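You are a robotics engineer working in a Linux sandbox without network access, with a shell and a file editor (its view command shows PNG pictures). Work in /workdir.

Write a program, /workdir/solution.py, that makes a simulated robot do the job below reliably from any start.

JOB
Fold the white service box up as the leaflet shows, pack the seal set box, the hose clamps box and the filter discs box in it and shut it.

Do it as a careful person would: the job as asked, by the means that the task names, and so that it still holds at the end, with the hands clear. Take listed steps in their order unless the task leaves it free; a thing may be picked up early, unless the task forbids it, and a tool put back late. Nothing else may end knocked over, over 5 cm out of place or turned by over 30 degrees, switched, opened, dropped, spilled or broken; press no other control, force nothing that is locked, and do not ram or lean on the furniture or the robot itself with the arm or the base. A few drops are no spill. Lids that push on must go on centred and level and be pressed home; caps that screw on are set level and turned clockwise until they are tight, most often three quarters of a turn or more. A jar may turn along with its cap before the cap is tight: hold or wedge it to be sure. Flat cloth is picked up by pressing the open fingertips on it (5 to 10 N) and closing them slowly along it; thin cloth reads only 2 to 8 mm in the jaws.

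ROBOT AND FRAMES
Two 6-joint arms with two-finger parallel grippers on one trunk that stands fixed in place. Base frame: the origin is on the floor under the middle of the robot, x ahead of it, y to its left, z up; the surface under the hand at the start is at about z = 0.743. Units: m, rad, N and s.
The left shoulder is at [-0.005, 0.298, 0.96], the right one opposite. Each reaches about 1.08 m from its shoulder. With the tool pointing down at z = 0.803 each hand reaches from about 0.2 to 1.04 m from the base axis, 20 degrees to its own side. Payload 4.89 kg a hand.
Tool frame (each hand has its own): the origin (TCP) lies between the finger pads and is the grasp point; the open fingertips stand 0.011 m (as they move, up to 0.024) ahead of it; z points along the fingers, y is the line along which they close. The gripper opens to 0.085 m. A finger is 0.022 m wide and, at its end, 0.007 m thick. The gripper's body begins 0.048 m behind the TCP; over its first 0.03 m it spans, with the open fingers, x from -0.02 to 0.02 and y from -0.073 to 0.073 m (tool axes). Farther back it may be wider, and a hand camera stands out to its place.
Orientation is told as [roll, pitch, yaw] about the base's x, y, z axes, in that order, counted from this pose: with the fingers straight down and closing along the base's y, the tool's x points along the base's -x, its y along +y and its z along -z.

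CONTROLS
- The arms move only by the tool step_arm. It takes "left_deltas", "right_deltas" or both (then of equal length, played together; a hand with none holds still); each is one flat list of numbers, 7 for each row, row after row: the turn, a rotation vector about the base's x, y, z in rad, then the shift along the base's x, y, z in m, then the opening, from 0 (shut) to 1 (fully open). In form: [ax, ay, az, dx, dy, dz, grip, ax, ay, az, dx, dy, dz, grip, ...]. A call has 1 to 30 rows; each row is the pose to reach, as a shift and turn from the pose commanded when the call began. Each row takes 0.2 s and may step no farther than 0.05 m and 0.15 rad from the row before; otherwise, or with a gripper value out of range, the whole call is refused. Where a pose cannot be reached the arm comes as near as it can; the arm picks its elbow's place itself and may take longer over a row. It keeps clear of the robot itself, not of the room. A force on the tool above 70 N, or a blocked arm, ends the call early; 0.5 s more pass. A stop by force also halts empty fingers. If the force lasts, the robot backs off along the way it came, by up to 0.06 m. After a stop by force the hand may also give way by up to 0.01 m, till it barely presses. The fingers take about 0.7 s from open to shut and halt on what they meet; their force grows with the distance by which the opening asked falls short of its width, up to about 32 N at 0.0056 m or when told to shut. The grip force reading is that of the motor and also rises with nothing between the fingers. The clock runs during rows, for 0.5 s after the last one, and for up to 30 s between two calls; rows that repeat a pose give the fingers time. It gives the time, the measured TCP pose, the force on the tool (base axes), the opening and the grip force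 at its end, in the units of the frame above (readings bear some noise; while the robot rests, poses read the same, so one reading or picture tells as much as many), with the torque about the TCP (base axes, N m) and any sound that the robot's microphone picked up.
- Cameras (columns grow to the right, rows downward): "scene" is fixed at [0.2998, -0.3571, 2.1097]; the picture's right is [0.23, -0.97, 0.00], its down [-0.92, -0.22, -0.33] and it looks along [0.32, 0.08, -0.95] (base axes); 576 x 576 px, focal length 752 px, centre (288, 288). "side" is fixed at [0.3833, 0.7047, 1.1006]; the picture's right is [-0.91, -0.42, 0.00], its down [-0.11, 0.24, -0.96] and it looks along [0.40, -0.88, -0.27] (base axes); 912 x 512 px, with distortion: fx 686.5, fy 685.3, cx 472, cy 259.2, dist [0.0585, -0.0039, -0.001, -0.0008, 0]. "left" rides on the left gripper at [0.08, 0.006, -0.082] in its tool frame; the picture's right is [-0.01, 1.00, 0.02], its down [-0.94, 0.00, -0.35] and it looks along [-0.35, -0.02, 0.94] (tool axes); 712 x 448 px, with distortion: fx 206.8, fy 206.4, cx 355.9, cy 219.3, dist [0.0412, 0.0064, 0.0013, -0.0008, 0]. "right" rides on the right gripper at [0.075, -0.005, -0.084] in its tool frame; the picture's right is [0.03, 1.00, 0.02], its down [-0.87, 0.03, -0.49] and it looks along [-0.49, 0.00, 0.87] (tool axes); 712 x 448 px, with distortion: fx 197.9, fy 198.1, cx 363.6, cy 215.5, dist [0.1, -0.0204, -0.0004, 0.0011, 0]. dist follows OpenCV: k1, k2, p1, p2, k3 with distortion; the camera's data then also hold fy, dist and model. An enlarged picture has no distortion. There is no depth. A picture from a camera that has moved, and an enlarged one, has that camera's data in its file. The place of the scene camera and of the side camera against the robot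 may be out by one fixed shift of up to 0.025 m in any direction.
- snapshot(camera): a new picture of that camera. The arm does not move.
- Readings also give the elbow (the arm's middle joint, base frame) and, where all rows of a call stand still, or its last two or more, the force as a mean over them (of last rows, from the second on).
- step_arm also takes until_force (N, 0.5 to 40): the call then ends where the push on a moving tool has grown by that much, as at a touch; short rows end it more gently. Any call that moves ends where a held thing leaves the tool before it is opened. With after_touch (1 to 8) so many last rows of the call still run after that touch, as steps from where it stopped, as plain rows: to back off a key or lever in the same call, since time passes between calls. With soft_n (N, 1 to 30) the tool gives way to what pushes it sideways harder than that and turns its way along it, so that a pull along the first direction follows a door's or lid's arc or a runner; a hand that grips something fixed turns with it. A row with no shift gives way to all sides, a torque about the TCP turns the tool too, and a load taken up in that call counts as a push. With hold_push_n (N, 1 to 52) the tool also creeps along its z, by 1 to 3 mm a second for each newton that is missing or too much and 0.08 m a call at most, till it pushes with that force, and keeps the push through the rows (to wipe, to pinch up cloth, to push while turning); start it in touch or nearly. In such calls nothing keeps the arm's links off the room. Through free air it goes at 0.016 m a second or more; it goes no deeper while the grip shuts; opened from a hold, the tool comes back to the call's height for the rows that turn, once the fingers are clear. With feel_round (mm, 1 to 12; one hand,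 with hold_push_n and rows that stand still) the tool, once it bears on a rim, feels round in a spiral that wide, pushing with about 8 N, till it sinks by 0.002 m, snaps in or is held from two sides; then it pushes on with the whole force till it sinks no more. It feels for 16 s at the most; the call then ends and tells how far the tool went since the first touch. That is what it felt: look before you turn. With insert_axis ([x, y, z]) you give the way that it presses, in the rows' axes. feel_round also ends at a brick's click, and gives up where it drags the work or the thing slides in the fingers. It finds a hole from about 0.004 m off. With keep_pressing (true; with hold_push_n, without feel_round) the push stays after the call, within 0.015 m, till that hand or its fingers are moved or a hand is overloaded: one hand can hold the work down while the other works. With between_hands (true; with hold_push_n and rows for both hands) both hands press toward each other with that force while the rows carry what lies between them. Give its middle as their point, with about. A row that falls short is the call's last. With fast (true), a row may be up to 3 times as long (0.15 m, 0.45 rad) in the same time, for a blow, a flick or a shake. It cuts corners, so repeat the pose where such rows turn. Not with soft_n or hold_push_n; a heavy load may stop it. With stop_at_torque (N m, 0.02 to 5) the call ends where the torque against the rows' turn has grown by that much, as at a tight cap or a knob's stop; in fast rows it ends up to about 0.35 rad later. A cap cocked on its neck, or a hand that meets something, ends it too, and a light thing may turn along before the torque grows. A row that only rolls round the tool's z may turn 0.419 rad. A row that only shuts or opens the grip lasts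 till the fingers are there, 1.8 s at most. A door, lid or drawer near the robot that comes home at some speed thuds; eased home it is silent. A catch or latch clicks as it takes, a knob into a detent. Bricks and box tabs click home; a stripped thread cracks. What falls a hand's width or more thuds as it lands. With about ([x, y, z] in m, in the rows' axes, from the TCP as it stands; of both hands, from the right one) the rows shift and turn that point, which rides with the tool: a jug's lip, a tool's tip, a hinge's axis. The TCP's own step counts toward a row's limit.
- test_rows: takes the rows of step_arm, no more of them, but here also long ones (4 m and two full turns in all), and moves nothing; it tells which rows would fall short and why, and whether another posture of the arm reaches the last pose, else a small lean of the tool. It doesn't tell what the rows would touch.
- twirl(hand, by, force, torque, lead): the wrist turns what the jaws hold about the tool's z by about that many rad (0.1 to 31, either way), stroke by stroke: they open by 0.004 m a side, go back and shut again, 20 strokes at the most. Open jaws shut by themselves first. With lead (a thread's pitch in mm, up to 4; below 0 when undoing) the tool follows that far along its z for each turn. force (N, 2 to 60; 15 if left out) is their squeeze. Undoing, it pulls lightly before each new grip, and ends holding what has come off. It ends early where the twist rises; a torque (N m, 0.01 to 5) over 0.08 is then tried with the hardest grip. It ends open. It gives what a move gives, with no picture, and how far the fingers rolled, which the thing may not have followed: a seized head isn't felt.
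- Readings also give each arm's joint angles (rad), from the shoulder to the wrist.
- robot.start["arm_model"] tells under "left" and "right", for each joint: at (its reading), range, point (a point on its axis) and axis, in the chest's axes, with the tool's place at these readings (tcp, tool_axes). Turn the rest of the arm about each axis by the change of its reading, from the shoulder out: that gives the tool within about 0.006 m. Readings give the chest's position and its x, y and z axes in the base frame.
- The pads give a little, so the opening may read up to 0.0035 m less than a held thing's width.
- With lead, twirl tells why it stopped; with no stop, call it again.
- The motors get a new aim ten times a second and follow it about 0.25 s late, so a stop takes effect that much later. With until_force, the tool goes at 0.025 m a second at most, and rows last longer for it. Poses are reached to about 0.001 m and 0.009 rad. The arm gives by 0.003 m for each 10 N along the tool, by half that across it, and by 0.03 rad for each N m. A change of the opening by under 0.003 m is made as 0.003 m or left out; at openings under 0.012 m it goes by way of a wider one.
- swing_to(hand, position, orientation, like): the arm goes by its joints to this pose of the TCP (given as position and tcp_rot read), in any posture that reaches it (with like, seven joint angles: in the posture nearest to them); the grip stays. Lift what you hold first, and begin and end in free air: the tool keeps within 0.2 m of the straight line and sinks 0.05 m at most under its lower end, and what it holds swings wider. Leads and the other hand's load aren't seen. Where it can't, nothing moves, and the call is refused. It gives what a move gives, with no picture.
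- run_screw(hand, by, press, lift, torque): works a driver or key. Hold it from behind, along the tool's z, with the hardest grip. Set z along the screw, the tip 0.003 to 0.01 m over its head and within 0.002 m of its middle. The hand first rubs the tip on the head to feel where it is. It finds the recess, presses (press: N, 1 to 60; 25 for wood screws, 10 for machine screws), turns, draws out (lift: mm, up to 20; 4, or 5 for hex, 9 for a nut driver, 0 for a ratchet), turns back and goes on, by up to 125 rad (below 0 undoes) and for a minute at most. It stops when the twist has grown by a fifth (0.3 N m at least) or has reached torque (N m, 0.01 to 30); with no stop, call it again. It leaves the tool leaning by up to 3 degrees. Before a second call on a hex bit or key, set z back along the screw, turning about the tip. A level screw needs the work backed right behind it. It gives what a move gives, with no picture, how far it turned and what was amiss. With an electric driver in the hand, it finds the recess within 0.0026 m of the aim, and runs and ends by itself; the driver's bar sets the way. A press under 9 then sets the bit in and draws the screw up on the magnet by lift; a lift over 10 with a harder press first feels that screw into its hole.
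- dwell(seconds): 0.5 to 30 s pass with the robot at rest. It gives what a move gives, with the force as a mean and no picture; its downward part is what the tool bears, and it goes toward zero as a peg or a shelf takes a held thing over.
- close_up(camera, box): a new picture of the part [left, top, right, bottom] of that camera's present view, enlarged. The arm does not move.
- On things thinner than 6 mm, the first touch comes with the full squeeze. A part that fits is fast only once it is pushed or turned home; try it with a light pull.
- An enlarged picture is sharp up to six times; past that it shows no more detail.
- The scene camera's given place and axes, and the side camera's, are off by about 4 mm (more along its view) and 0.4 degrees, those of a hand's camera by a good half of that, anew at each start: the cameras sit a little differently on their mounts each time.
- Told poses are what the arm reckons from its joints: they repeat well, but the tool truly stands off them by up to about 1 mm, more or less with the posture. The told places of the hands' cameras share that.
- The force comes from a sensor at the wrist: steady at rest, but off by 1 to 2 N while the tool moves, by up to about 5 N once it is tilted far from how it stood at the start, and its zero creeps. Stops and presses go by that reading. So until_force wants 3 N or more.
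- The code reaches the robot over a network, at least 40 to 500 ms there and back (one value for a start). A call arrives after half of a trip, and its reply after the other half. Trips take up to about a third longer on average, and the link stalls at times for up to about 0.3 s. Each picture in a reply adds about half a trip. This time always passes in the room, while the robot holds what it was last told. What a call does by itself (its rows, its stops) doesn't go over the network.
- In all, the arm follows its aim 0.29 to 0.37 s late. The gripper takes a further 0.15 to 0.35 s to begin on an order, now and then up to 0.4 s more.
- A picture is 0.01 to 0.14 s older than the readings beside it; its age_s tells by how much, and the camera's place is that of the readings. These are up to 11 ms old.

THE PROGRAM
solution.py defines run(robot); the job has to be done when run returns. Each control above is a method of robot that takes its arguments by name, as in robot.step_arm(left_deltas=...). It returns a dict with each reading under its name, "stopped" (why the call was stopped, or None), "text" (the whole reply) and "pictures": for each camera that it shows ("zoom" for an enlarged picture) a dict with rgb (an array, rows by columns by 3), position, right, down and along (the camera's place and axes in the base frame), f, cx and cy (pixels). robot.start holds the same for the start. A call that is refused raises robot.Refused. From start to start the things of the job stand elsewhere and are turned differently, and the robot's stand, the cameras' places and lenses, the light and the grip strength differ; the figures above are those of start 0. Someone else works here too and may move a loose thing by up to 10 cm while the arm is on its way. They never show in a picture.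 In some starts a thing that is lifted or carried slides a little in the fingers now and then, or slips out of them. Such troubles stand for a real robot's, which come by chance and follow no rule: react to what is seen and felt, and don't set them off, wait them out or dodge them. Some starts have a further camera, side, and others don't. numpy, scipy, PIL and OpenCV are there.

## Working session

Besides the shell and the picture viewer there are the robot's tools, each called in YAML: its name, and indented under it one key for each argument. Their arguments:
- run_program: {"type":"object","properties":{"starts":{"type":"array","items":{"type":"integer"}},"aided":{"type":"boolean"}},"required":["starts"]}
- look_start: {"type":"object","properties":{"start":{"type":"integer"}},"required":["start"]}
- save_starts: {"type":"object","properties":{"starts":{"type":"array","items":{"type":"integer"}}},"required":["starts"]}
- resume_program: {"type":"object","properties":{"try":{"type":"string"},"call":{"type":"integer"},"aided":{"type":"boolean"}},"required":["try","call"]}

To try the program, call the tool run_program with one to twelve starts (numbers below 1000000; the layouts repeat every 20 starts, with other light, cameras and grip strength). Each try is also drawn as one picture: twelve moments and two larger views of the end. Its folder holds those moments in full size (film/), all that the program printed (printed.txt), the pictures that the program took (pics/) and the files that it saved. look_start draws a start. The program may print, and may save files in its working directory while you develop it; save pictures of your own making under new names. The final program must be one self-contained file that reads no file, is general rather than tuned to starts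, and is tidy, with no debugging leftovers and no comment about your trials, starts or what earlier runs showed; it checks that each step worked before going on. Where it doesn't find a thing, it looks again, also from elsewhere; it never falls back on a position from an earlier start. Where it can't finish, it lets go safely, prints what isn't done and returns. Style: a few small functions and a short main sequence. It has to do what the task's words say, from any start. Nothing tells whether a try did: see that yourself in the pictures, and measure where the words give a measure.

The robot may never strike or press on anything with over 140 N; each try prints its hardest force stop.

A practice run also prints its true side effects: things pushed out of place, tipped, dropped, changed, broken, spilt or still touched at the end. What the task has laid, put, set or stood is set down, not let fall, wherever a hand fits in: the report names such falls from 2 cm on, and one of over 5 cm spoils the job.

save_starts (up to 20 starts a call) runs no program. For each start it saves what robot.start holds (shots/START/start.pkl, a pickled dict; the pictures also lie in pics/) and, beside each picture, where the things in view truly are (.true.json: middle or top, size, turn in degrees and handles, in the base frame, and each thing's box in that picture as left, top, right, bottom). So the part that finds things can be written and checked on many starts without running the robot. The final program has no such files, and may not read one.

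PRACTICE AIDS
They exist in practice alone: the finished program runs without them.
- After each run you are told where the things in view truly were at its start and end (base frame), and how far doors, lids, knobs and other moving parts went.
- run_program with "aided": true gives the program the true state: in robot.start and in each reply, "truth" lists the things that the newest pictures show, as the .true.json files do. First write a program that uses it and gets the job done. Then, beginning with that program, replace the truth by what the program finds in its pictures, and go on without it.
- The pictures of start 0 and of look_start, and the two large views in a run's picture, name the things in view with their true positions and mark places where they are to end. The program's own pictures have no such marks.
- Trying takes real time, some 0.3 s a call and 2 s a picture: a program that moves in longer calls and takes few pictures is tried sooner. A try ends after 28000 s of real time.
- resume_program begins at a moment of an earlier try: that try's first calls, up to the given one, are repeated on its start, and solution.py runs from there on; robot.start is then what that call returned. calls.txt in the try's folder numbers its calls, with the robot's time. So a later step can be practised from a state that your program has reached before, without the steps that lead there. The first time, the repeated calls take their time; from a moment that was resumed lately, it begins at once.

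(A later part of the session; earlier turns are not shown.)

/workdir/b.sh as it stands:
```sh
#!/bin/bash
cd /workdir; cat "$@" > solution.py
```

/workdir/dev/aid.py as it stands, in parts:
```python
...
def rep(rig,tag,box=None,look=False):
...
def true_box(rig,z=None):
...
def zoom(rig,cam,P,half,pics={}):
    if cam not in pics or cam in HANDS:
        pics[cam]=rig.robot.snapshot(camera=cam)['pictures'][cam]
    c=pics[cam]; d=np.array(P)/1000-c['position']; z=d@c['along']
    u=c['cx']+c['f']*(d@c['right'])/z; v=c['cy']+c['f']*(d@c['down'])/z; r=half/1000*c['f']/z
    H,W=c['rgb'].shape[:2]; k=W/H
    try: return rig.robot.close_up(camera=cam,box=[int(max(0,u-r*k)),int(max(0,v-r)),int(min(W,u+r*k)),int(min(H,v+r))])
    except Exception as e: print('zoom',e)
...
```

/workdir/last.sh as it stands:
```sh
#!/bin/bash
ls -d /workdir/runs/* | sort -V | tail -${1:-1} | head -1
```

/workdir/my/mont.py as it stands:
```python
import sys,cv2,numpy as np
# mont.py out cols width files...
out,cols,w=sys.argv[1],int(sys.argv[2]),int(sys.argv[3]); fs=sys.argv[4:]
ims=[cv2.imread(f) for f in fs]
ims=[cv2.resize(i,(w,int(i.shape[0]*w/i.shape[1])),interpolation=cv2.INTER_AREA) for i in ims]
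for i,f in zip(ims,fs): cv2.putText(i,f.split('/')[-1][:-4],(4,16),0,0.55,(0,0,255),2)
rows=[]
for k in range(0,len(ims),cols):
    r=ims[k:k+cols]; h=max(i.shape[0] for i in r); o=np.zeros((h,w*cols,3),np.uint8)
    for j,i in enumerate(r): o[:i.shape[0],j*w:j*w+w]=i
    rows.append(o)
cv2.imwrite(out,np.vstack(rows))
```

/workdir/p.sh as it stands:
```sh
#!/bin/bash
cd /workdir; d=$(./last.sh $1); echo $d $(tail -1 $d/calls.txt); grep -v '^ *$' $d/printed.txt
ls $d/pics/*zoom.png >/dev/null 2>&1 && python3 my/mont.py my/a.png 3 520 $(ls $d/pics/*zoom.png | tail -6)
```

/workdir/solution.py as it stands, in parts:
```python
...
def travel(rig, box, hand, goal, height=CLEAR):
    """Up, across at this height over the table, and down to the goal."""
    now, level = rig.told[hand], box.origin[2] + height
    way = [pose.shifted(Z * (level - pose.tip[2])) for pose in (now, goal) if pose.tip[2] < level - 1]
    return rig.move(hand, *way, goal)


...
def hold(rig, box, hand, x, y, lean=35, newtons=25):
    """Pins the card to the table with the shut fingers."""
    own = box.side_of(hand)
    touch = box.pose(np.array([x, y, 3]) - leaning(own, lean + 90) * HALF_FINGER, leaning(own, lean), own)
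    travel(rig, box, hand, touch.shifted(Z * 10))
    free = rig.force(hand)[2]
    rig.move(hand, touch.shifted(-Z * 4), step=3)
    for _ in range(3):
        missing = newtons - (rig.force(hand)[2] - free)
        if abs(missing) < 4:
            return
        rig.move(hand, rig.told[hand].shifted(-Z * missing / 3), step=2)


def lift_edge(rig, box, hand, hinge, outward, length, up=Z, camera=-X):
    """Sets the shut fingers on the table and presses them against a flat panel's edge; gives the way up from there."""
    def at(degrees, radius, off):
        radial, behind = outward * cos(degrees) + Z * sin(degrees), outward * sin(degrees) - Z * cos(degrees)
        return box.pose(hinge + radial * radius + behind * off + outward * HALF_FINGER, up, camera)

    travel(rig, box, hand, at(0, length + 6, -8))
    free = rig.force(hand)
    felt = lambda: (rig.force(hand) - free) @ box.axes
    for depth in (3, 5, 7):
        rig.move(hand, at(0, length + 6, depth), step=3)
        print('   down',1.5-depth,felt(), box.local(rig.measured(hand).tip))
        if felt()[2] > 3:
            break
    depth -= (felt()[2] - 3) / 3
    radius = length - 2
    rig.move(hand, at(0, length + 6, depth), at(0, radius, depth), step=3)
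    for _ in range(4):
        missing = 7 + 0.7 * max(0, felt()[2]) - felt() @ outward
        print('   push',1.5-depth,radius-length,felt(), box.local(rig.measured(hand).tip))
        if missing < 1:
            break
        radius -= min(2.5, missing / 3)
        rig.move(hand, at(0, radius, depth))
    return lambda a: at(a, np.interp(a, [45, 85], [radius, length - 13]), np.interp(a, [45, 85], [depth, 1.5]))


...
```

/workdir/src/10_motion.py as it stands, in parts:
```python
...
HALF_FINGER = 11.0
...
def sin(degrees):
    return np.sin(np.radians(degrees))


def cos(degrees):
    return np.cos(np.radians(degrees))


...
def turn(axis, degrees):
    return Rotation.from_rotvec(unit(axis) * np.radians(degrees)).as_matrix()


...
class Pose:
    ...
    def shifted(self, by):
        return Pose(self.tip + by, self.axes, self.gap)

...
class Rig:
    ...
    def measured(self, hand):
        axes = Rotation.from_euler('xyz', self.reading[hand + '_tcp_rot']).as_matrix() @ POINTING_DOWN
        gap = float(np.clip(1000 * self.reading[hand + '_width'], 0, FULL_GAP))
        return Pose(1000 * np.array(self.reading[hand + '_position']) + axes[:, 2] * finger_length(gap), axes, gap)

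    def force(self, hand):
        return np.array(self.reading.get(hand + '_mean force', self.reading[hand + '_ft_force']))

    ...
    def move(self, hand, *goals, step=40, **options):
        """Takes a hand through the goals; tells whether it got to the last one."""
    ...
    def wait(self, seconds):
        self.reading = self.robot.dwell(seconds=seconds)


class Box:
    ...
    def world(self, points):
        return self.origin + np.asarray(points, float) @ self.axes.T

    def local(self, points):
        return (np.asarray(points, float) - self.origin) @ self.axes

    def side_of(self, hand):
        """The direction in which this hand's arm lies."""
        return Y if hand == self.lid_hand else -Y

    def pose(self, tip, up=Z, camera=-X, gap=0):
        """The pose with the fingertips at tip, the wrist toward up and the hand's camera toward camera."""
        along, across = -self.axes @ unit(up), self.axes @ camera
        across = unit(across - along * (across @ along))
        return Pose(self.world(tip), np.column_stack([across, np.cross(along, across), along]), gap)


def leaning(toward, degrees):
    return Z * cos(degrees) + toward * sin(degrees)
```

```bash
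cd /workdir
cat > src/40_fold.py <<'E'


CLEAR = 130


def travel(rig, box, hand, goal, height=CLEAR):
    """Up, across at this height over the table, and down to the goal."""
    now, level = rig.told[hand], box.origin[2] + height
    start, end = [pose.shifted(Z * max(0, level - pose.tip[2])) for pose in (now, goal)]
    way = [start, end, goal]
    if start.axes[:, 0] @ end.axes[:, 0] < -0.3:
        middle = box.local((start.tip + end.tip) / 2)
        way.insert(1, box.pose(middle, Z, box.side_of(hand) - X, goal.gap))
    return rig.move(hand, *way)


def stand_by(rig, box, hand, height=CLEAR):
    own = box.side_of(hand)
    travel(rig, box, hand, box.pose(Y * 60 + own * 260 - X * 60 + Z * 230, leaning(own, 15)), height)


def hold(rig, box, hand, x, y, lean=35, newtons=25):
    """Pins the card to the table with the shut fingers."""
    own = box.side_of(hand)
    touch = box.pose(np.array([x, y, 3]) - leaning(own, lean + 90) * HALF_FINGER, leaning(own, lean), own)
    travel(rig, box, hand, touch.shifted(Z * 10))
    free = rig.force(hand)[2]
    rig.move(hand, touch.shifted(-Z * 4), step=3)
    for _ in range(3):
        missing = newtons - (rig.force(hand)[2] - free)
        if abs(missing) < 4:
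            return
        rig.move(hand, rig.told[hand].shifted(-Z * missing / 3), step=2)


def lift_edge(rig, box, hand, hinge, outward, length, up=Z, camera=-X, first=24):
    """Sets the shut fingers on the table and presses them against a flat panel's edge; gives the way up from there."""
    def at(degrees, radius, off):
        radial, behind = outward * cos(degrees) + Z * sin(degrees), outward * sin(degrees) - Z * cos(degrees)
        return box.pose(hinge + radial * radius + behind * off + outward * HALF_FINGER, up, camera)

    travel(rig, box, hand, at(0, length + 6, -8))
    free = rig.force(hand)
    felt = lambda: (rig.force(hand) - free) @ box.axes
    for depth in (3.5, 5.5):
        rig.move(hand, at(0, length + 6, depth), step=3)
        if felt()[2] > 3:
            break
    depth -= max(0, felt()[2] - 3) / 3
    radius = length - 2
    rig.move(hand, at(0, length + 6, depth), at(0, radius, depth), step=3)
    for _ in range(4):
        missing = 9.5 - felt() @ outward
        print('   push',1.5-depth,radius-length,felt(), box.local(rig.measured(hand).tip))
        if missing < 1.5:
            break
        radius -= min(2.5, missing / 3)
        rig.move(hand, at(0, radius, depth))
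    way = lambda a: at(a, np.interp(a, [35, 85], [radius, length - 13]), np.interp(a, [35, 85], [depth, 1.5]))
    if first:
        rig.move(hand, *[way(a) for a in np.linspace(2, first, 14)]); rep(rig,'first',box)
        rig.move(hand, at(first, length + 8, depth), at(0, length + 6, depth), way(0), step=5); rep(rig,'again',box)
    return way


def fold_up(rig, box, hand, hinge, outward, length, angle, up=Z, camera=-X, seconds=5):
    way = lift_edge(rig, box, hand, hinge, outward, length, up, camera)
    rig.move(hand, *[way(a) for a in np.linspace(4, angle, 30)]); rep(rig,'end',box)
    rig.wait(seconds)
    rig.move(hand, *[way(a) for a in np.linspace(angle, 70, 10)]); rep(rig,'rest',box)


def fold_ear(rig, box, hand, side, end, angle=143):
    hinge = np.array([side * 91.5, end * 73.5, 13])

    def at(degrees, off=1.5):
        behind = lambda a: X * side * cos(a) + Y * end * sin(a)
        facing = behind(np.clip(degrees, 10, 130))
        tip = hinge + behind(degrees + 90) * 46 + behind(degrees) * off + leaning(facing, 105) * HALF_FINGER
        return box.pose(tip, leaning(facing, 15), facing)

    travel(rig, box, hand, at(-35, 8))
    rig.move(hand, *[at(a) for a in np.linspace(-35, angle, 28)]); rep(rig,angle,box)
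    rig.wait(4)
    rig.move(hand, *[at(a) for a in np.linspace(angle, 65, 10)]); rep(rig,'rest',box)
E
cat > dev/t.py <<'E'
def trial(rig):
    box=true_box(rig); L,F=box.lid_hand,box.front_hand
    for side in (1,-1):
        hold(rig,box,L,-side*22,35); rep(rig,'hold',box)
        fold_up(rig,box,F,np.array([side*91.5,-15,1.5]),X*side,64.5,155,leaning(-Y,20))
        stand_by(rig,box,F)
        box=true_box(rig,box.origin[2])
    for side in (1,-1):
        fold_ear(rig,box,F,side,-1)
    stand_by(rig,box,F); stand_by(rig,box,L); box=true_box(rig,box.origin[2])
    hold(rig,box,F,0,-10,25)
    for side in (1,-1):
        fold_ear(rig,box,L,side,1)
    stand_by(rig,box,L); stand_by(rig,box,F); rep(rig,'ears',box,True)
    zoom(rig,'scene',box.world([0,0,0]),180)
E
./b.sh src/10_motion.py src/40_fold.py dev/aid.py dev/t.py
```

```text
(no output)
```

run_program:
  starts: [16]
  aided: true

```text
start 16: the program ran to its end; ended at 202 s after 60 calls; force stops 0; side effects: none; picture: runs/018_start16/film.png
truly, at the start (base frame, m): white service box middle [0.553, 0.049, 0.75], turned 5.0 degrees; seal set box middle [0.832, -0.101, 0.756], turned 94.0 degrees; white service box inside top [0.553, 0.051, 0.751], turned 5.0 degrees; hose clamps box middle [0.688, -0.185, 0.757], turned 161.0 degrees; filter discs box middle [0.582, -0.233, 0.757], turned 113.0 degrees; white service box back wall middle [0.543, 0.158, 0.75], turned to -0.0 degrees (shut 90.0, open 0.0); white service box right back ear middle [0.667, 0.163, 0.75], turned to 0.0 degrees (shut 90.0, open 0.0); white service box left back ear middle [0.42, 0.14, 0.75], turned to 0.0 degrees (shut 90.0, open 0.0); white service box lid middle [0.533, 0.262, 0.75],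 turned to -0.0 degrees (shut 90.0, open 0.0); white service box right side middle [0.676, 0.061, 0.75], turned to -0.0 degrees (shut 90.0, open 0.0); white service box left side middle [0.429, 0.038, 0.75], turned to -0.0 degrees (shut 90.0, open 0.0); white service box inner wall middle [0.569, -0.13, 0.75], turned to -0.0 degrees (shut 90.0, open 0.0); white service box right lid wing middle [0.644, 0.275, 0.75], turned to 0.0 degrees (shut 90.0, open 0.0); white service box left lid wing middle [0.422, 0.255, 0.75], turned to 0.0 degrees (shut 90.0, open 0.0); white service box front wall middle [0.563, -0.059, 0.75], turned to -0.0 degrees (shut 90.0, open 0.0); white service box wall top middle [0.566, -0.095, 0.75], turned to -0.0 degrees (shut 90.0, open 0.0)
truly, at the end (base frame, m): white service box middle [0.555, 0.05, 0.75], turned 5.0 degrees; seal set box middle [0.832, -0.101, 0.756], turned 94.0 degrees; white service box inside top [0.555, 0.051, 0.751], turned 5.0 degrees; hose clamps box middle [0.688, -0.185, 0.757], turned 161.0 degrees; filter discs box middle [0.582, -0.233, 0.757], turned 113.0 degrees; white service box lid flap middle [0.528, 0.361, 0.75], turned to 0.0 degrees (shut 90.0, open 0.0); white service box inner wall middle [0.57, -0.13, 0.75], turned to -0.0 degrees (shut 90.0, open 0.0); white service box wall top middle [0.567, -0.095, 0.75], turned to 0.0 degrees (shut 90.0, open 0.0); white service box front wall middle [0.564, -0.059, 0.75], turned to 0.0 degrees (shut 90.0, open 0.0); white service box left front ear middle [0.44, -0.063, 0.752], turned to -0.3 degrees (shut 90.0, open 0.0); white service box left lid wing middle [0.425, 0.256, 0.75], turned to 0.0 degrees (shut 90.0, open 0.0); white service box right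 front ear middle [0.628, -0.021, 0.786], turned to 82.2 degrees (shut 90.0, open 0.0); white service box lid middle [0.536, 0.262, 0.75], turned to -0.0 degrees (shut 90.0, open 0.0); white service box right lid wing middle [0.647, 0.275, 0.75], turned to 0.0 degrees (shut 90.0, open 0.0); white service box left side middle [0.431, 0.039, 0.753], turned to 5.4 degrees (shut 90.0, open 0.0); white service box back wall middle [0.545, 0.159, 0.75], turned to 0.0 degrees (shut 90.0, open 0.0)
truly, parts that move: white service box back wall turns from 90 (shut) to 0 (open) degrees: -0 at the start, -0 to -0 on the way, 0 at the end; white service box right back ear turns from 90 (shut) to 0 (open) degrees: 0 at the start, -37.3 to 139.1 on the way, 80.8 at the end; white service box left back ear turns from 90 (shut) to 0 (open) degrees: 0 at the start, -0.3 to 0 on the way, -0.3 at the end; white service box lid turns from 90 (shut) to 0 (open) degrees: -0 at the start, -0 to -0 on the way, -0 at the end; white service box right side turns from 90 (shut) to 0 (open) degrees: -0 at the start, -0 to 149.4 on the way, 82.2 at the end; white service box left side turns from 90 (shut) to 0 (open) degrees: -0 at the start, -0 to 17.9 on the way, 5.4 at the end; white service box inner wall turns from 90 (shut) to 0 (open) degrees: -0 at the start, -0 to -0 on the way, -0 at the end; white service box right lid wing turns from 90 (shut) to 0 (open) degrees: 0 at the start, 0 to 0 on the way, 0 at the end
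```

```bash
cd /workdir && ./p.sh
```

```text
/workdir/runs/018_start16 60 201.6 s close_up
[4] hold t=8 FL [-5.9 -1.1 26.5] FR [ 0.1 -0.6  0. ]  ([0.553, 0.049, 0.75], 5.0, 0)
   push -1.2666666666666666 -2.0 [9.9 1.  1.5] [167.5 -14.9   0.9]
[8] first t=20 FL [-6.1 -1.3 26.8] FR [ 8.4 -0.8 -0.4] sR=21 ([0.553, 0.049, 0.75], 5.0, 0)
[9] again t=23 FL [-5.7 -1.4 26.9] FR [6.8 1.1 2.9] sR=4 ([0.553, 0.049, 0.75], 5.0, 0)
[10] end t=30 FL [-5.5 -1.7 26.5] FR [10.2 -0.5 11.6] sR=146 efR=-23 ebR=-23 ([0.553, 0.049, 0.75], 5.0, 0)
[12] rest t=39 FL [-5.2 -2.  26.3] FR [ 0.4 -0.2  0.2] sR=87 efR=-17 ebR=-17 ([0.553, 0.049, 0.75], 5.0, 0)
[18] hold t=50 FL [-6.3 -0.7 28.4] FR [ 0.5 -0.1 -0.1] sR=87 efR=-17 ebR=-17 ([0.553, 0.049, 0.75], 5.0, 0)
   push -4.0 -2.0 [-1.3  0.4  0.8] [-166.5  -14.5   -3.4]
   push -4.0 -4.5 [-8.  -2.2  4. ] [-165.2  -14.8   -3.1]
[24] first t=63 FL [-0.6 -1.  26.9] FR [-3.9 -1.9 -2.2] sL=18 sR=87 efR=-17 ebR=-17 ([0.555, 0.05, 0.75], 5.0, 0)
[25] again t=67 FL [-0.4 -0.7 26.7] FR [-5.1 -2.4  1. ] sL=2 sR=87 efR=-17 ebR=-17 ([0.555, 0.05, 0.75], 5.0, 0)
[26] end t=74 FL [-0.5 -1.  27.2] FR [ 0.5 -1.4  0.7] sL=5 sR=87 efR=-17 ebR=-17 ([0.555, 0.05, 0.75], 5.0, 0)
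[28] rest t=82 FL [-0.3 -1.1 26.8] FR [-0.  -0.5  0.3] sL=5 sR=87 efR=-17 ebR=-17 ([0.555, 0.05, 0.75], 5.0, 0)
[32] 143 t=99 FL [-0.4 -1.3 26.7] FR [-0.  -1.6  0.3] sL=5 sR=83 efR=141 ebR=-17 ([0.555, 0.05, 0.75], 5.0, 0)
[34] rest t=108 FL [-0.9 -1.  27.5] FR [-0.4 -0.6  0. ] sL=5 sR=82 efR=82 ebR=-17 ([0.555, 0.05, 0.75], 5.0, 0)
[36] 143 t=120 FL [-0.4 -1.3 26.8] FR [ 0.3 -1.1  0. ] sL=5 sR=82 efR=82 ebR=-17 ([0.555, 0.05, 0.75], 5.0, 0)
[38] rest t=129 FL [-0.3 -0.9 26.9] FR [0.8 0.1 0. ] sL=5 sR=82 efR=82 ebR=-17 ([0.555, 0.05, 0.75], 5.0, 0)
[47] 143 t=161 FL [-1.4 -0.8  1.8] FR [-4.9 -1.6 23.4] sL=5 sR=82 efR=82 ebR=139 ([0.555, 0.05, 0.75], 5.0, 0)
[49] rest t=170 FL [-0.2 -0.4  1.2] FR [-3.2 -1.2 23.4] sL=5 sR=82 efR=82 ebR=81 ([0.555, 0.05, 0.75], 5.0, 0)
[51] 143 t=182 FL [ 0.4 -0.5  1.3] FR [-2.6 -0.8 22.4] sL=5 sR=82 efR=82 ebR=81 ([0.555, 0.05, 0.75], 5.0, 0)
[53] rest t=191 FL [ 0.4 -1.   1.4] FR [-2.4 -1.6 22.4] sL=5 sR=82 efR=82 ebR=81 ([0.555, 0.05, 0.75], 5.0, 0)
[58] ears t=199 FL [-0.7 -1.3  0.9] FR [1.2 0.4 0.5] sL=5 efR=82 ([0.555, 0.05, 0.75], 5.0, 0)
```

```bash
cd /workdir && python3 - <<'E'
s=open('src/40_fold.py').read()
a=s.index('def hold'); b=s.index('def fold_up')
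s=s[:a]+'''def hold(rig, box, hand, x, y, lean=35, newtons=32):
    """Pins the card to the table with the shut fingers."""
    own = box.side_of(hand)
    touch = box.pose(np.array([x, y, 3]) - leaning(own, lean + 90) * HALF_FINGER, leaning(own, lean), own)
    travel(rig, box, hand, touch.shifted(Z * 10))
    free = rig.force(hand)
    rig.move(hand, touch.shifted(-Z * 6), step=3)
    for _ in range(4):
        spare = rig.force(hand) - free - Z * newtons
        if np.abs(spare).max() < 4:
            return
        rig.move(hand, rig.told[hand].shifted(spare / [5, 5, 3]), step=2)


def lift_edge(rig, box, hand, hinge, outward, length, up=Z, camera=-X, first=24):
    """Sets the shut fingers on the table and presses them against a flat panel's edge; gives the way up from there."""
    def at(degrees, radius, off):
        radial, behind = outward * cos(degrees) + Z * sin(degrees), outward * sin(degrees) - Z * cos(degrees)
        return box.pose(hinge + radial * radius + behind * off + outward * HALF_FINGER, up, camera)

    def way(degrees):
        return at(degrees, np.interp(degrees, [0, 30, 80], [radius, radius - 2, length - 13]),
                  np.interp(degrees, [30, 80], [depth, 1.5]))

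    travel(rig, box, hand, at(0, length + 6, -8))
    free = rig.force(hand)
    felt = lambda: (rig.force(hand) - free) @ box.axes
    for depth in (3.5, 5.5):
        rig.move(hand, at(0, length + 6, depth), step=3)
        if felt()[2] > 3:
            break
    depth -= max(0, felt()[2] - 3) / 3
    radius = length - 1.5
    for stroke in (first, 0):
        rig.move(hand, at(0, length + 6, depth), way(0), step=4)
        for _ in range(4):
            missing = 8.5 - felt() @ outward
            print('   push',round(1.5-depth,1),round(radius-length,1),felt(), box.local(rig.measured(hand).tip))
            if missing < 1.5:
                break
            radius -= min(2.5, missing / 3)
            rig.move(hand, way(0))
        if not stroke:
            return way
        rig.move(hand, *[way(a) for a in np.linspace(2, stroke, 14)]); rep(rig,'first',box)
        rig.move(hand, at(stroke, length + 8, depth))


'''+s[b:]
open('src/40_fold.py','w').write(s)
E
./b.sh src/10_motion.py src/40_fold.py dev/aid.py dev/t.py
```

```text
(no output)
```

run_program:
  starts: [16]
  aided: true

```text
start 16: the program ran to its end; ended at 211 s after 66 calls; force stops 0; side effects: none; picture: runs/019_start16/film.png
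truly, at the start (base frame, m): white service box middle [0.553, 0.049, 0.75], turned 5.0 degrees; seal set box middle [0.832, -0.101, 0.756], turned 94.0 degrees; white service box inside top [0.553, 0.051, 0.751], turned 5.0 degrees; hose clamps box middle [0.688, -0.185, 0.757], turned 161.0 degrees; filter discs box middle [0.582, -0.233, 0.757], turned 113.0 degrees; white service box back wall middle [0.543, 0.158, 0.75], turned to -0.0 degrees (shut 90.0, open 0.0); white service box right back ear middle [0.667, 0.163, 0.75], turned to 0.0 degrees (shut 90.0, open 0.0); white service box left back ear middle [0.42, 0.14, 0.75], turned to 0.0 degrees (shut 90.0, open 0.0); white service box lid middle [0.533, 0.262, 0.75], turned to -0.0 degrees (shut 90.0, open 0.0); white service box right side middle [0.676, 0.061, 0.75], turned to -0.0 degrees (shut 90.0, open 0.0); white service box left side middle [0.429, 0.038, 0.75], turned to -0.0 degrees (shut 90.0, open 0.0); white service box inner wall middle [0.569, -0.13, 0.75], turned to -0.0 degrees (shut 90.0, open 0.0); white service box right lid wing middle [0.644, 0.275, 0.75], turned to 0.0 degrees (shut 90.0, open 0.0); white service box left lid wing middle [0.422, 0.255, 0.75], turned to 0.0 degrees (shut 90.0, open 0.0); white service box front wall middle [0.563, -0.059, 0.75], turned to -0.0 degrees (shut 90.0, open 0.0); white service box wall top middle [0.566, -0.095, 0.75], turned to -0.0 degrees (shut 90.0, open 0.0)
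truly, at the end (base frame, m): white service box middle [0.551, 0.05, 0.75], turned 5.0 degrees; seal set box middle [0.832, -0.101, 0.756], turned 94.0 degrees; white service box inside top [0.551, 0.051, 0.751], turned 5.0 degrees; hose clamps box middle [0.688, -0.185, 0.757], turned 161.0 degrees; filter discs box middle [0.582, -0.233, 0.757], turned 113.0 degrees; white service box left front ear middle [0.491, -0.033, 0.786], turned to 82.6 degrees (shut 90.0, open 0.0); white service box lid flap middle [0.526, 0.361, 0.75], turned to 0.0 degrees (shut 90.0, open 0.0); white service box inner wall middle [0.566, -0.13, 0.75], turned to -0.0 degrees (shut 90.0, open 0.0); white service box wall top middle [0.563, -0.095, 0.75], turned to -0.0 degrees (shut 90.0, open 0.0); white service box front wall middle [0.56, -0.059, 0.75], turned to 0.0 degrees (shut 90.0, open 0.0); white service box left lid wing middle [0.422, 0.257, 0.75], turned to 0.0 degrees (shut 90.0, open 0.0); white service box right front ear middle [0.625, -0.022, 0.786], turned to 82.2 degrees (shut 90.0, open 0.0); white service box lid middle [0.534, 0.262, 0.75], turned to 0.0 degrees (shut 90.0, open 0.0); white service box left side middle [0.455, 0.042, 0.782], turned to 82.0 degrees (shut 90.0, open 0.0); white service box right lid wing middle [0.645, 0.275, 0.75], turned to 0.0 degrees (shut 90.0, open 0.0); white service box left back ear middle [0.478, 0.121, 0.786], turned to 82.8 degrees (shut 90.0, open 0.0)
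truly, parts that move: white service box back wall turns from 90 (shut) to 0 (open) degrees: -0 at the start, -0 to -0 on the way, 0 at the end; white service box right back ear turns from 90 (shut) to 0 (open) degrees: 0 at the start, -33.9 to 140.1 on the way, 81.9 at the end; white service box left back ear turns from 90 (shut) to 0 (open) degrees: 0 at the start, -40.1 to 142.6 on the way, 82.8 at the end; white service box lid turns from 90 (shut) to 0 (open) degrees: -0 at the start, -0 to -0 on the way, 0 at the end; white service box right side turns from 90 (shut) to 0 (open) degrees: -0 at the start, -0 to 148.6 on the way, 81 at the end; white service box left side turns from 90 (shut) to 0 (open) degrees: -0 at the start, -0 to 150 on the way, 82 at the end; white service box inner wall turns from 90 (shut) to 0 (open) degrees: -0 at the start, -0 to -0 on the way, -0 at the end; white service box right lid wing turns from 90 (shut) to 0 (open) degrees: 0 at the start, 0 to 0 on the way, 0 at the end
```

```bash
cd /workdir && ./p.sh
```

```text
/workdir/runs/019_start16 66 210.8 s close_up
[6] hold t=11 FL [-2.4 -1.3 33.9] FR [-0.1  0.2 -0.1]  ([0.553, 0.049, 0.75], 5.0, 0)
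   push -1.3 -1.5 [ 6.  -0.1  1.9] [167.6 -15.    1. ]
   push -1.3 -2.3 [9.2 0.7 1.8] [167.5 -15.2   1. ]
[11] first t=24 FL [-4.4 -1.2 34.5] FR [10.5 -2.4  0.5] sR=22 ([0.552, 0.049, 0.75], 5.0, 0)
   push -1.3 -2.3 [7.4 0.6 1.5] [166.8 -14.9   0.9]
[14] end t=35 FL [-3.9 -1.4 34.2] FR [ 7.6 -1.3 13. ] sR=146 efR=-22 ebR=-22 ([0.552, 0.049, 0.75], 5.0, 0)
[16] rest t=44 FL [-4.6 -1.8 34.6] FR [ 0.4  0.1 -0.1] sR=87 efR=-16 ebR=-16 ([0.552, 0.049, 0.75], 5.0, 0)
[22] hold t=55 FL [-2.6  0.  34.8] FR [ 1.1 -1.1 -0.6] sR=87 efR=-16 ebR=-16 ([0.551, 0.049, 0.75], 5.0, 0)
   push -4.0 -1.5 [-5.3 -2.1  0.1] [-167.2  -15.3   -3.3]
   push -4.0 -2.6 [-8.6 -3.5  0.6] [-167.   -15.3   -3.3]
[28] first t=68 FL [-0.9 -0.  34.1] FR [-5.8 -2.7 -1.1] sL=21 sR=87 efR=-16 ebR=-16 ([0.552, 0.049, 0.75], 5.0, 0)
   push -4.0 -2.6 [-6.1 -2.4  0. ] [-166.9  -15.    -4. ]
   push -4.0 -3.4 [-8.4 -2.8  0.3] [-166.7  -14.9   -4.2]
[32] end t=81 FL [ 0.2 -2.7 33.6] FR [-9.3 -1.6 13.9] sL=147 sR=87 efL=-26 efR=-16 ebL=-26 ebR=-16 ([0.552, 0.049, 0.75], 5.0, 0)
[34] rest t=89 FL [-0.4 -2.4 34.1] FR [ 0.5 -1.3  0.2] sL=88 sR=87 efL=-19 efR=-16 ebL=-19 ebR=-16 ([0.552, 0.05, 0.75], 5.0, 0)
[38] 143 t=107 FL [-0.2 -2.5 34.3] FR [ 0.2 -1.9  0.7] sL=88 sR=82 efL=-19 efR=141 ebL=-19 ebR=-16 ([0.552, 0.05, 0.75], 5.0, 0)
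[40] rest t=116 FL [-0.5 -2.1 34.7] FR [ 0.2 -0.8  0.2] sL=88 sR=82 efL=-19 efR=82 ebL=-19 ebR=-16 ([0.552, 0.05, 0.75], 5.0, 0)
[42] 143 t=128 FL [ 0.1 -0.  34.8] FR [ 1.  -1.3  0.6] sL=83 sR=82 efL=142 efR=82 ebL=-19 ebR=-16 ([0.552, 0.05, 0.75], 5.0, 0)
[44] rest t=137 FL [ 0.   0.2 34.5] FR [1.8 0.  0.5] sL=82 sR=82 efL=83 efR=82 ebL=-19 ebR=-16 ([0.552, 0.05, 0.75], 5.0, 0)
[53] 143 t=170 FL [-1.8 -0.1  1.5] FR [-2.8 -1.3 31.6] sL=82 sR=81 efL=83 efR=82 ebL=-19 ebR=140 ([0.552, 0.05, 0.75], 5.0, 0)
[55] rest t=179 FL [ 0.2 -0.2  1.1] FR [-2.4 -1.6 31.7] sL=82 sR=81 efL=83 efR=82 ebL=-19 ebR=82 ([0.552, 0.05, 0.75], 5.0, 0)
[57] 143 t=191 FL [1.3 0.8 1.2] FR [-2.5 -4.1 31.1] sL=82 sR=81 efL=83 efR=82 ebL=143 ebR=82 ([0.552, 0.05, 0.75], 5.0, 0)
[59] rest t=200 FL [ 0.1 -0.9  1.6] FR [-1.9 -3.4 30.9] sL=82 sR=81 efL=83 efR=82 ebL=83 ebR=82 ([0.552, 0.05, 0.75], 5.0, 0)
[64] ears t=208 FL [ 0.  -0.7  1.7] FR [ 0.4 -0.1  0.3] sL=82 efL=83 efR=82 ebL=83 ([0.551, 0.05, 0.75], 5.0, 0)
```

```bash
cd /workdir && ls runs/019_start16/pics | tail -8; python3 my/mont.py my/a.png 2 640 runs/019_start16/pics/*zoom.png $(ls runs/019_start16/pics/*right.png | tail -1)
```

```text
087_left.json
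087_left.png
088_right.json
088_right.png
089_scene.json
089_scene.png
090_zoom.json
090_zoom.png
```

View /workdir/my/a.png

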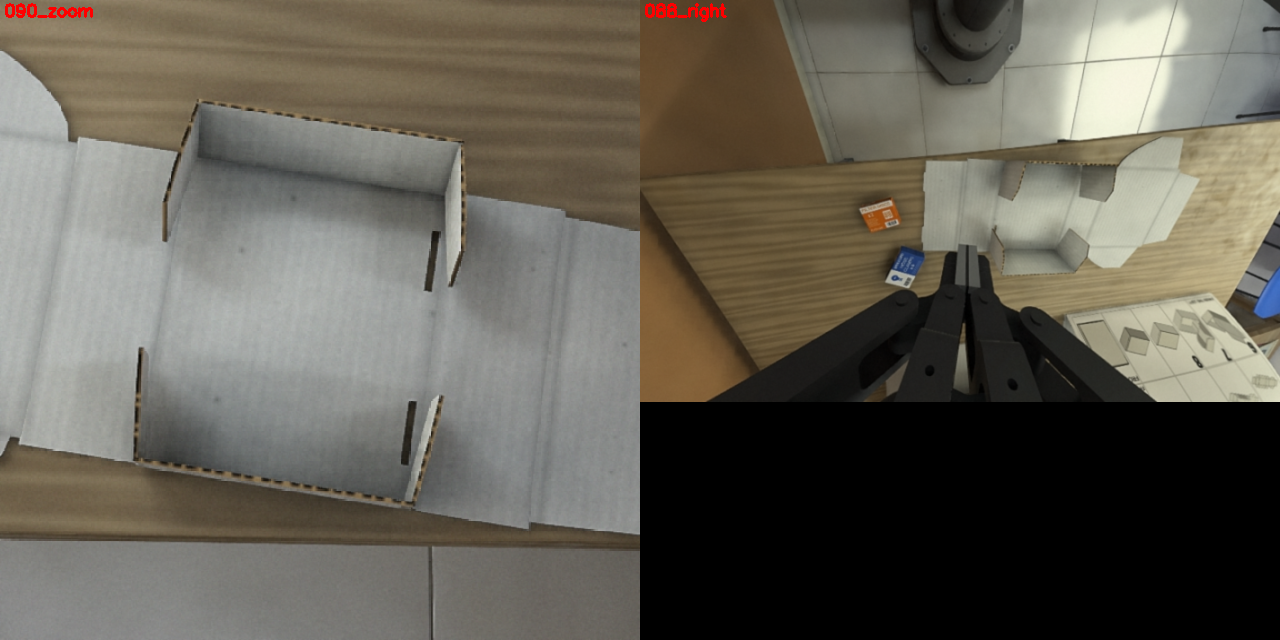

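```bash
cd /workdir
cat >> src/40_fold.py <<'E'


def square_up(rig, box, hand, side):
    """Nudges a side wall upright."""
    own = box.side_of(hand)
    at = lambda x: box.pose(X * side * (x + HALF_FINGER) + own * 20 + Z * 45, leaning(own, 20))
    travel(rig, box, hand, at(118))
    rig.move(hand, at(91.5), at(91.5), at(91.5), at(105), step=8)
E
cat > dev/t.py <<'E'
def trial(rig):
    box=true_box(rig); L,F=box.lid_hand,box.front_hand
    hold(rig,box,L,0,30,25)
    for side in (1,-1): square_up(rig,box,F,side)
    rep(rig,'sq',box)
    stand_by(rig,box,F); rep(rig,'sq',box,[F])
    way=lift_edge(rig,box,F,np.array([0,-145,1.5]),-Y,65,Z,-Y,first=0)
    for a0 in range(0,100,10):
        rig.move(F,*[way(a) for a in np.linspace(a0+2,a0+10,5)]); rep(rig,a0+10,box)
    rig.wait(3)
    rig.move(F,*[way(a).shifted(box.axes@(-Y*(100-a)/3)) for a in np.linspace(100,30,8)]); rep(rig,'rest',box)
E
./b.sh src/10_motion.py src/40_fold.py dev/aid.py dev/t.py
```

```text
(no output)
```

resume_program:
  try: "019_start16"
  call: 64
  aided: true

```text
start 16: the program ran to its end; ended at 271 s after 26 calls; force stops 0; side effects: kit pack is still touched; picture: runs/020_start16/film.png
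truly, at the start (base frame, m): white service box middle [0.553, 0.049, 0.75], turned 5.0 degrees; seal set box middle [0.832, -0.101, 0.756], turned 94.0 degrees; white service box inside top [0.553, 0.051, 0.751], turned 5.0 degrees; hose clamps box middle [0.688, -0.185, 0.757], turned 161.0 degrees; filter discs box middle [0.582, -0.233, 0.757], turned 113.0 degrees; white service box back wall middle [0.543, 0.158, 0.75], turned to -0.0 degrees (shut 90.0, open 0.0); white service box right back ear middle [0.667, 0.163, 0.75], turned to 0.0 degrees (shut 90.0, open 0.0); white service box left back ear middle [0.42, 0.14, 0.75], turned to 0.0 degrees (shut 90.0, open 0.0); white service box lid middle [0.533, 0.262, 0.75], turned to -0.0 degrees (shut 90.0, open 0.0); white service box right side middle [0.676, 0.061, 0.75], turned to -0.0 degrees (shut 90.0, open 0.0); white service box left side middle [0.429, 0.038, 0.75], turned to -0.0 degrees (shut 90.0, open 0.0); white service box inner wall middle [0.569, -0.13, 0.75], turned to -0.0 degrees (shut 90.0, open 0.0); white service box right lid wing middle [0.644, 0.275, 0.75], turned to 0.0 degrees (shut 90.0, open 0.0); white service box left lid wing middle [0.422, 0.255, 0.75], turned to 0.0 degrees (shut 90.0, open 0.0); white service box front wall middle [0.563, -0.059, 0.75], turned to -0.0 degrees (shut 90.0, open 0.0); white service box wall top middle [0.566, -0.095, 0.75], turned to -0.0 degrees (shut 90.0, open 0.0)
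truly, at the end (base frame, m): white service box middle [0.552, 0.051, 0.75], turned 5.0 degrees; seal set box middle [0.832, -0.101, 0.756], turned 94.0 degrees; white service box inside top [0.551, 0.053, 0.751], turned 5.0 degrees; hose clamps box middle [0.688, -0.185, 0.757], turned 161.0 degrees; filter discs box middle [0.582, -0.233, 0.757], turned 113.0 degrees; white service box inner wall middle [0.565, -0.117, 0.776], turned to 48.8 degrees (shut 90.0, open 0.0); white service box left back ear middle [0.482, 0.122, 0.783], turned to 82.8 degrees (shut 90.0, open 0.0); white service box right back ear middle [0.609, 0.133, 0.783], turned to 81.9 degrees (shut 90.0, open 0.0); white service box back wall middle [0.543, 0.16, 0.75], turned to 0.0 degrees (shut 90.0, open 0.0); white service box left side middle [0.46, 0.043, 0.782], turned to 88.5 degrees (shut 90.0, open 0.0); white service box right side middle [0.644, 0.058, 0.782], turned to 87.5 degrees (shut 90.0, open 0.0); white service box wall top middle [0.563, -0.094, 0.751], turned to 1.3 degrees (shut 90.0, open 0.0); white service box left front ear middle [0.495, -0.031, 0.783], turned to 82.6 degrees (shut 90.0, open 0.0); white service box right front ear middle [0.621, -0.021, 0.783], turned to 82.1 degrees (shut 90.0, open 0.0); white service box front wall middle [0.56, -0.058, 0.75], turned to 0.7 degrees (shut 90.0, open 0.0); white service box lid middle [0.534, 0.264, 0.75], turned to -0.0 degrees (shut 90.0, open 0.0)
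truly, parts that move: white service box back wall turns from 90 (shut) to 0 (open) degrees: -0 at the start, -0 to -0 on the way, 0 at the end; white service box right back ear turns from 90 (shut) to 0 (open) degrees: 0 at the start, -33.9 to 140.1 on the way, 81.9 at the end; white service box left back ear turns from 90 (shut) to 0 (open) degrees: 0 at the start, -40.1 to 142.6 on the way, 82.8 at the end; white service box lid turns from 90 (shut) to 0 (open) degrees: -0 at the start, -0 to -0 on the way, -0 at the end; white service box right side turns from 90 (shut) to 0 (open) degrees: -0 at the start, -0 to 148.6 on the way, 87.5 at the end; white service box left side turns from 90 (shut) to 0 (open) degrees: -0 at the start, -0 to 150 on the way, 88.5 at the end; white service box inner wall turns from 90 (shut) to 0 (open) degrees: -0 at the start, -0 to 87.7 on the way, 48.8 at the end; white service box right lid wing turns from 90 (shut) to 0 (open) degrees: 0 at the start, 0 to 0 on the way, 0 at the end
```

```bash
cd /workdir && ./p.sh
```

```text
/workdir/runs/020_start16 90 270.5 s step_arm
[9] sq t=232 FL [-2.4 -1.8 32.1] FR [0.8 0.3 0.4] sL=88 sR=88 efL=83 efR=82 ebL=83 ebR=82 ([0.551, 0.05, 0.75], 5.0, 0)
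[11] sq t=236 FL [-2.6 -1.9 32.6] FR [ 0.2 -0.6 -0.1] sL=88 sR=88 efL=83 efR=82 ebL=83 ebR=82 ([0.551, 0.05, 0.75], 5.0, 0)
   push -1.3 -1.5 [-0.5 -8.   5.8] [   1.  -222.    -0.5]
[15] 10 t=246 FL [-2.1 -0.9 32.3] FR [ 2.  -8.6 -0.3] sL=88 sR=88 efL=83 efR=82 ebL=83 ebR=82 fw=2 wt=2 iw=2 ([0.551, 0.05, 0.75], 5.0, 0)
[16] 20 t=248 FL [-1.7  0.3 31.9] FR [  0.8 -13.2   0.4] sL=88 sR=88 efL=83 efR=82 ebL=83 ebR=82 fw=2 wt=7 iw=7 ([0.551, 0.05, 0.75], 5.0, 0)
[17] 30 t=250 FL [-2.   1.4 32.4] FR [  0.1 -11.4   1.5] sL=88 sR=88 efL=83 efR=82 ebL=83 ebR=82 wt=13 iw=13 ([0.551, 0.05, 0.75], 5.0, 0)
[18] 40 t=252 FL [-1.5  1.9 32. ] FR [ -1.1 -14.3   5.9] sL=88 sR=88 efL=83 efR=82 ebL=83 ebR=82 wt=15 iw=22 ([0.552, 0.051, 0.75], 5.0, 0)
[19] 50 t=254 FL [-1.3  2.5 31.7] FR [ -0.8 -15.   12.3] sL=88 sR=88 efL=83 efR=82 ebL=83 ebR=82 wt=11 iw=38 ([0.552, 0.051, 0.75], 5.0, 0)
[20] 60 t=256 FL [-1.6  2.3 32.3] FR [ 1.5 -4.2  1.9] sL=88 sR=88 efL=83 efR=82 ebL=83 ebR=82 wt=12 iw=51 ([0.552, 0.051, 0.75], 5.0, 0)
[21] 70 t=258 FL [-1.5  2.  32. ] FR [ 1.2 -3.6  2. ] sL=88 sR=88 efL=83 efR=82 ebL=83 ebR=82 wt=12 iw=60 ([0.552, 0.051, 0.75], 5.0, 0)
[22] 80 t=260 FL [-1.8  2.3 32.2] FR [ 1.1 -3.5  0.7] sL=88 sR=88 efL=83 efR=82 ebL=83 ebR=82 fw=1 wt=12 iw=70 ([0.552, 0.051, 0.75], 5.0, 0)
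[23] 90 t=262 FL [-1.4  2.1 32.3] FR [ 1.4 -3.3  1.5] sL=88 sR=88 efL=83 efR=82 ebL=83 ebR=82 fw=3 wt=11 iw=77 ([0.552, 0.051, 0.75], 5.0, 0)
[24] 100 t=264 FL [-1.7  2.2 32.2] FR [ 0.3 -2.9  1.5] sL=88 sR=88 efL=83 efR=82 ebL=83 ebR=82 fw=3 wt=11 iw=88 ([0.552, 0.051, 0.75], 5.0, 0)
[26] rest t=270 FL [-1.4  2.  32.3] FR [-0.1 -0.3 -0.3] sL=88 sR=88 efL=83 efR=82 ebL=83 ebR=82 fw=1 wt=1 iw=49 ([0.552, 0.051, 0.75], 5.0, 0)
```

```bash
cd /workdir
python3 - <<'E'
s=open('/workdir/src/40_fold.py').read()
a=s.index('def lift_edge'); b=s.index('def fold_ear')
s=s[:a]+'''class Crease:
    """A level crease, and the panel that lies outward of it."""

    def __init__(self, hinge, outward, length):
        self.hinge, self.outward, self.length = np.array(hinge, float), outward, length

    def point(self, degrees, radius, below=1.5):
        """A point on the panel's underside when it is folded by so much."""
        return self.hinge + leaning(self.outward, 90 - degrees) * radius + leaning(self.outward, 180 - degrees) * below


class Edge:
    """The shut fingers, set on the table beside a flat panel's edge, which they lift by friction."""

    def __init__(self, rig, box, hand, crease, up=Z, camera=-X):
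        self.rig, self.box, self.hand, self.crease, self.up, self.camera = rig, box, hand, crease, up, camera
        self.bite = 1.5
        travel(rig, box, hand, self.finger(crease.point(0, crease.length + 6, -8)))
        self.free = rig.force(hand)
        for depth in (3.5, 5.5):
            rig.move(hand, self.finger(crease.point(0, crease.length + 6, depth)), step=3)
            if self.felt()[2] > 3:
                break
        self.depth = depth - max(0, self.felt()[2] - 3) / 3

    def felt(self):
        return (self.rig.force(self.hand) - self.free) @ self.box.axes

    def finger(self, point, lean=0):
        """The pose with the fingertips' inward edge at the point and the hand leaning outward."""
        tilt = turn(np.cross(Z, self.crease.outward), lean)
        return self.box.pose(point + tilt @ self.crease.outward * HALF_FINGER, tilt @ self.up, tilt @ self.camera)

    def press(self):
        crease = self.crease
        against = lambda: self.finger(crease.point(0, crease.length - self.bite, self.depth))
        self.rig.move(self.hand, self.finger(crease.point(0, crease.length + 6, self.depth)), against(), step=4)
        for _ in range(4):
            missing = 8.5 - self.felt() @ crease.outward
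            print('   push',round(1.5-self.depth,1),round(self.bite,1),self.felt())
            if missing < 1.5:
                return
            self.bite += min(2.5, missing / 3)
            self.rig.move(self.hand, against())

    def arc(self, crease, degrees):
        bite = np.interp(degrees, [0, 30, 80], [self.bite, self.bite + 2, 13])
        return self.finger(crease.point(degrees, crease.length - bite, np.interp(degrees, [30, 80], [self.depth, 1.5])))

    def loosen(self, crease, degrees):
        """A first short lift, after which the edge stays off the table; then presses against it anew."""
        self.press()
        self.rig.move(self.hand, *[self.arc(crease, a) for a in np.linspace(2, degrees, 14)]); rep(self.rig,'first',self.box)
        self.rig.move(self.hand, self.finger(crease.point(degrees, crease.length + 8)))
        self.press(); rep(self.rig,'again',self.box)


def fold_over(rig, box, hand, crease, angle, up=Z, camera=-X, seconds=5):
    edge = Edge(rig, box, hand, crease, up, camera)
    edge.loosen(crease, 24)
    rig.move(hand, *[edge.arc(crease, a) for a in np.linspace(4, angle, 30)]); rep(rig,'end',box)
    rig.wait(seconds)
    rig.move(hand, *[edge.arc(crease, a) for a in np.linspace(angle, 70, 10)]); rep(rig,'rest',box)


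'''+s[b:]+'''

FRONT = Crease([0, -76.5, 1.5], -Y, 133.5)
WALL_TOP = Crease([0, -76.5, 66.7], -Y, 68.3)
INNER = Crease([0, -69.7, 66.7], -Y, 61.5)


def raise_front(rig, box, hand):
    edge = Edge(rig, box, hand, FRONT, Z, -Y)
    edge.loosen(Crease([0, -145, 1.5], -Y, 66), 32)
    way = []
    for a in np.linspace(2, 91, 40):
        radius = np.interp(a, [0, 15, 45, 75], [133.5 - edge.bite, 131.5 - edge.bite, 128 - edge.bite, 88])
        way.append(edge.finger(FRONT.point(a, radius), np.interp(a, [3, 25, 60, 90], [0, 35, 35, 15])))
    for i in range(0,40,8):
        rig.move(hand, *way[i:i+8]); rep(rig,i,box)
    rig.move(hand, *[edge.finger(WALL_TOP.point(a, 23), np.interp(a, [90, 160, 190], [15, 0, -10]))
                     for a in np.linspace(95, 188, 14)]); rep(rig,'top',box)
    rig.wait(4)
    rig.move(hand, edge.finger([0, -75, 100]), edge.finger([0, -160, 100], 10), step=8); rep(rig,'rest',box)


def straddle(box, outer, inner):
    """The pose with one fingertip at each of these points, across the front wall."""
    across = inner - outer
    return box.pose((outer + inner) / 2, np.cross(X, across), -X, np.linalg.norm(across))


def roll_over(rig, box, hand):
    level = INNER.point(180, 35)
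    outer = np.array([0, -77.5, 32])
    spread = leaning(Y, 55) * 80
    tips = [FRONT.hinge + turn(X, back) @ (level - FRONT.hinge) for back in np.linspace(78, 0, 16)]
    travel(rig, box, hand, straddle(box, tips[0] - spread - Y * 20 + Z * 20, tips[0] - Y * 20 + Z * 20), 170); rep(rig,'near',box,[hand])
    for i in range(0,16,4):
        rig.move(hand, *[straddle(box, tip - spread, tip) for tip in tips[i:i+4]], step=8); rep(rig,i,box)
    rig.move(hand, straddle(box, outer, level), step=2); rep(rig,'both',box)
    for b in (180,210,240):
        rig.move(hand, *[straddle(box, outer, INNER.point(a, 35)) for a in np.linspace(b+3, b+30, 10)]); rep(rig,b+30,box)
    print(rig.reading['text'][-600:])
'''
open('/workdir/src/40_fold.py','w').write(s)
E
cat > dev/t.py <<'E'
def trial(rig):
    box=true_box(rig); L,F=box.lid_hand,box.front_hand
    hold(rig,box,L,0,30,25);  rep(rig,'sq',box,[F])
    raise_front(rig,box,F)
    roll_over(rig,box,F)
    zoom(rig,'side',box.world([0,-70,50]),100)
    zoom(rig,F,box.world([0,-70,40]),50)
E
./b.sh src/10_motion.py src/40_fold.py dev/aid.py dev/t.py; sed -n 73,77p runs/020_start16/calls.txt
```

```text
73 232.1 s step_arm
74 235.9 s step_arm
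75 236.3 s snapshot
76 241.0 s step_arm
77 242.8 s step_arm
```

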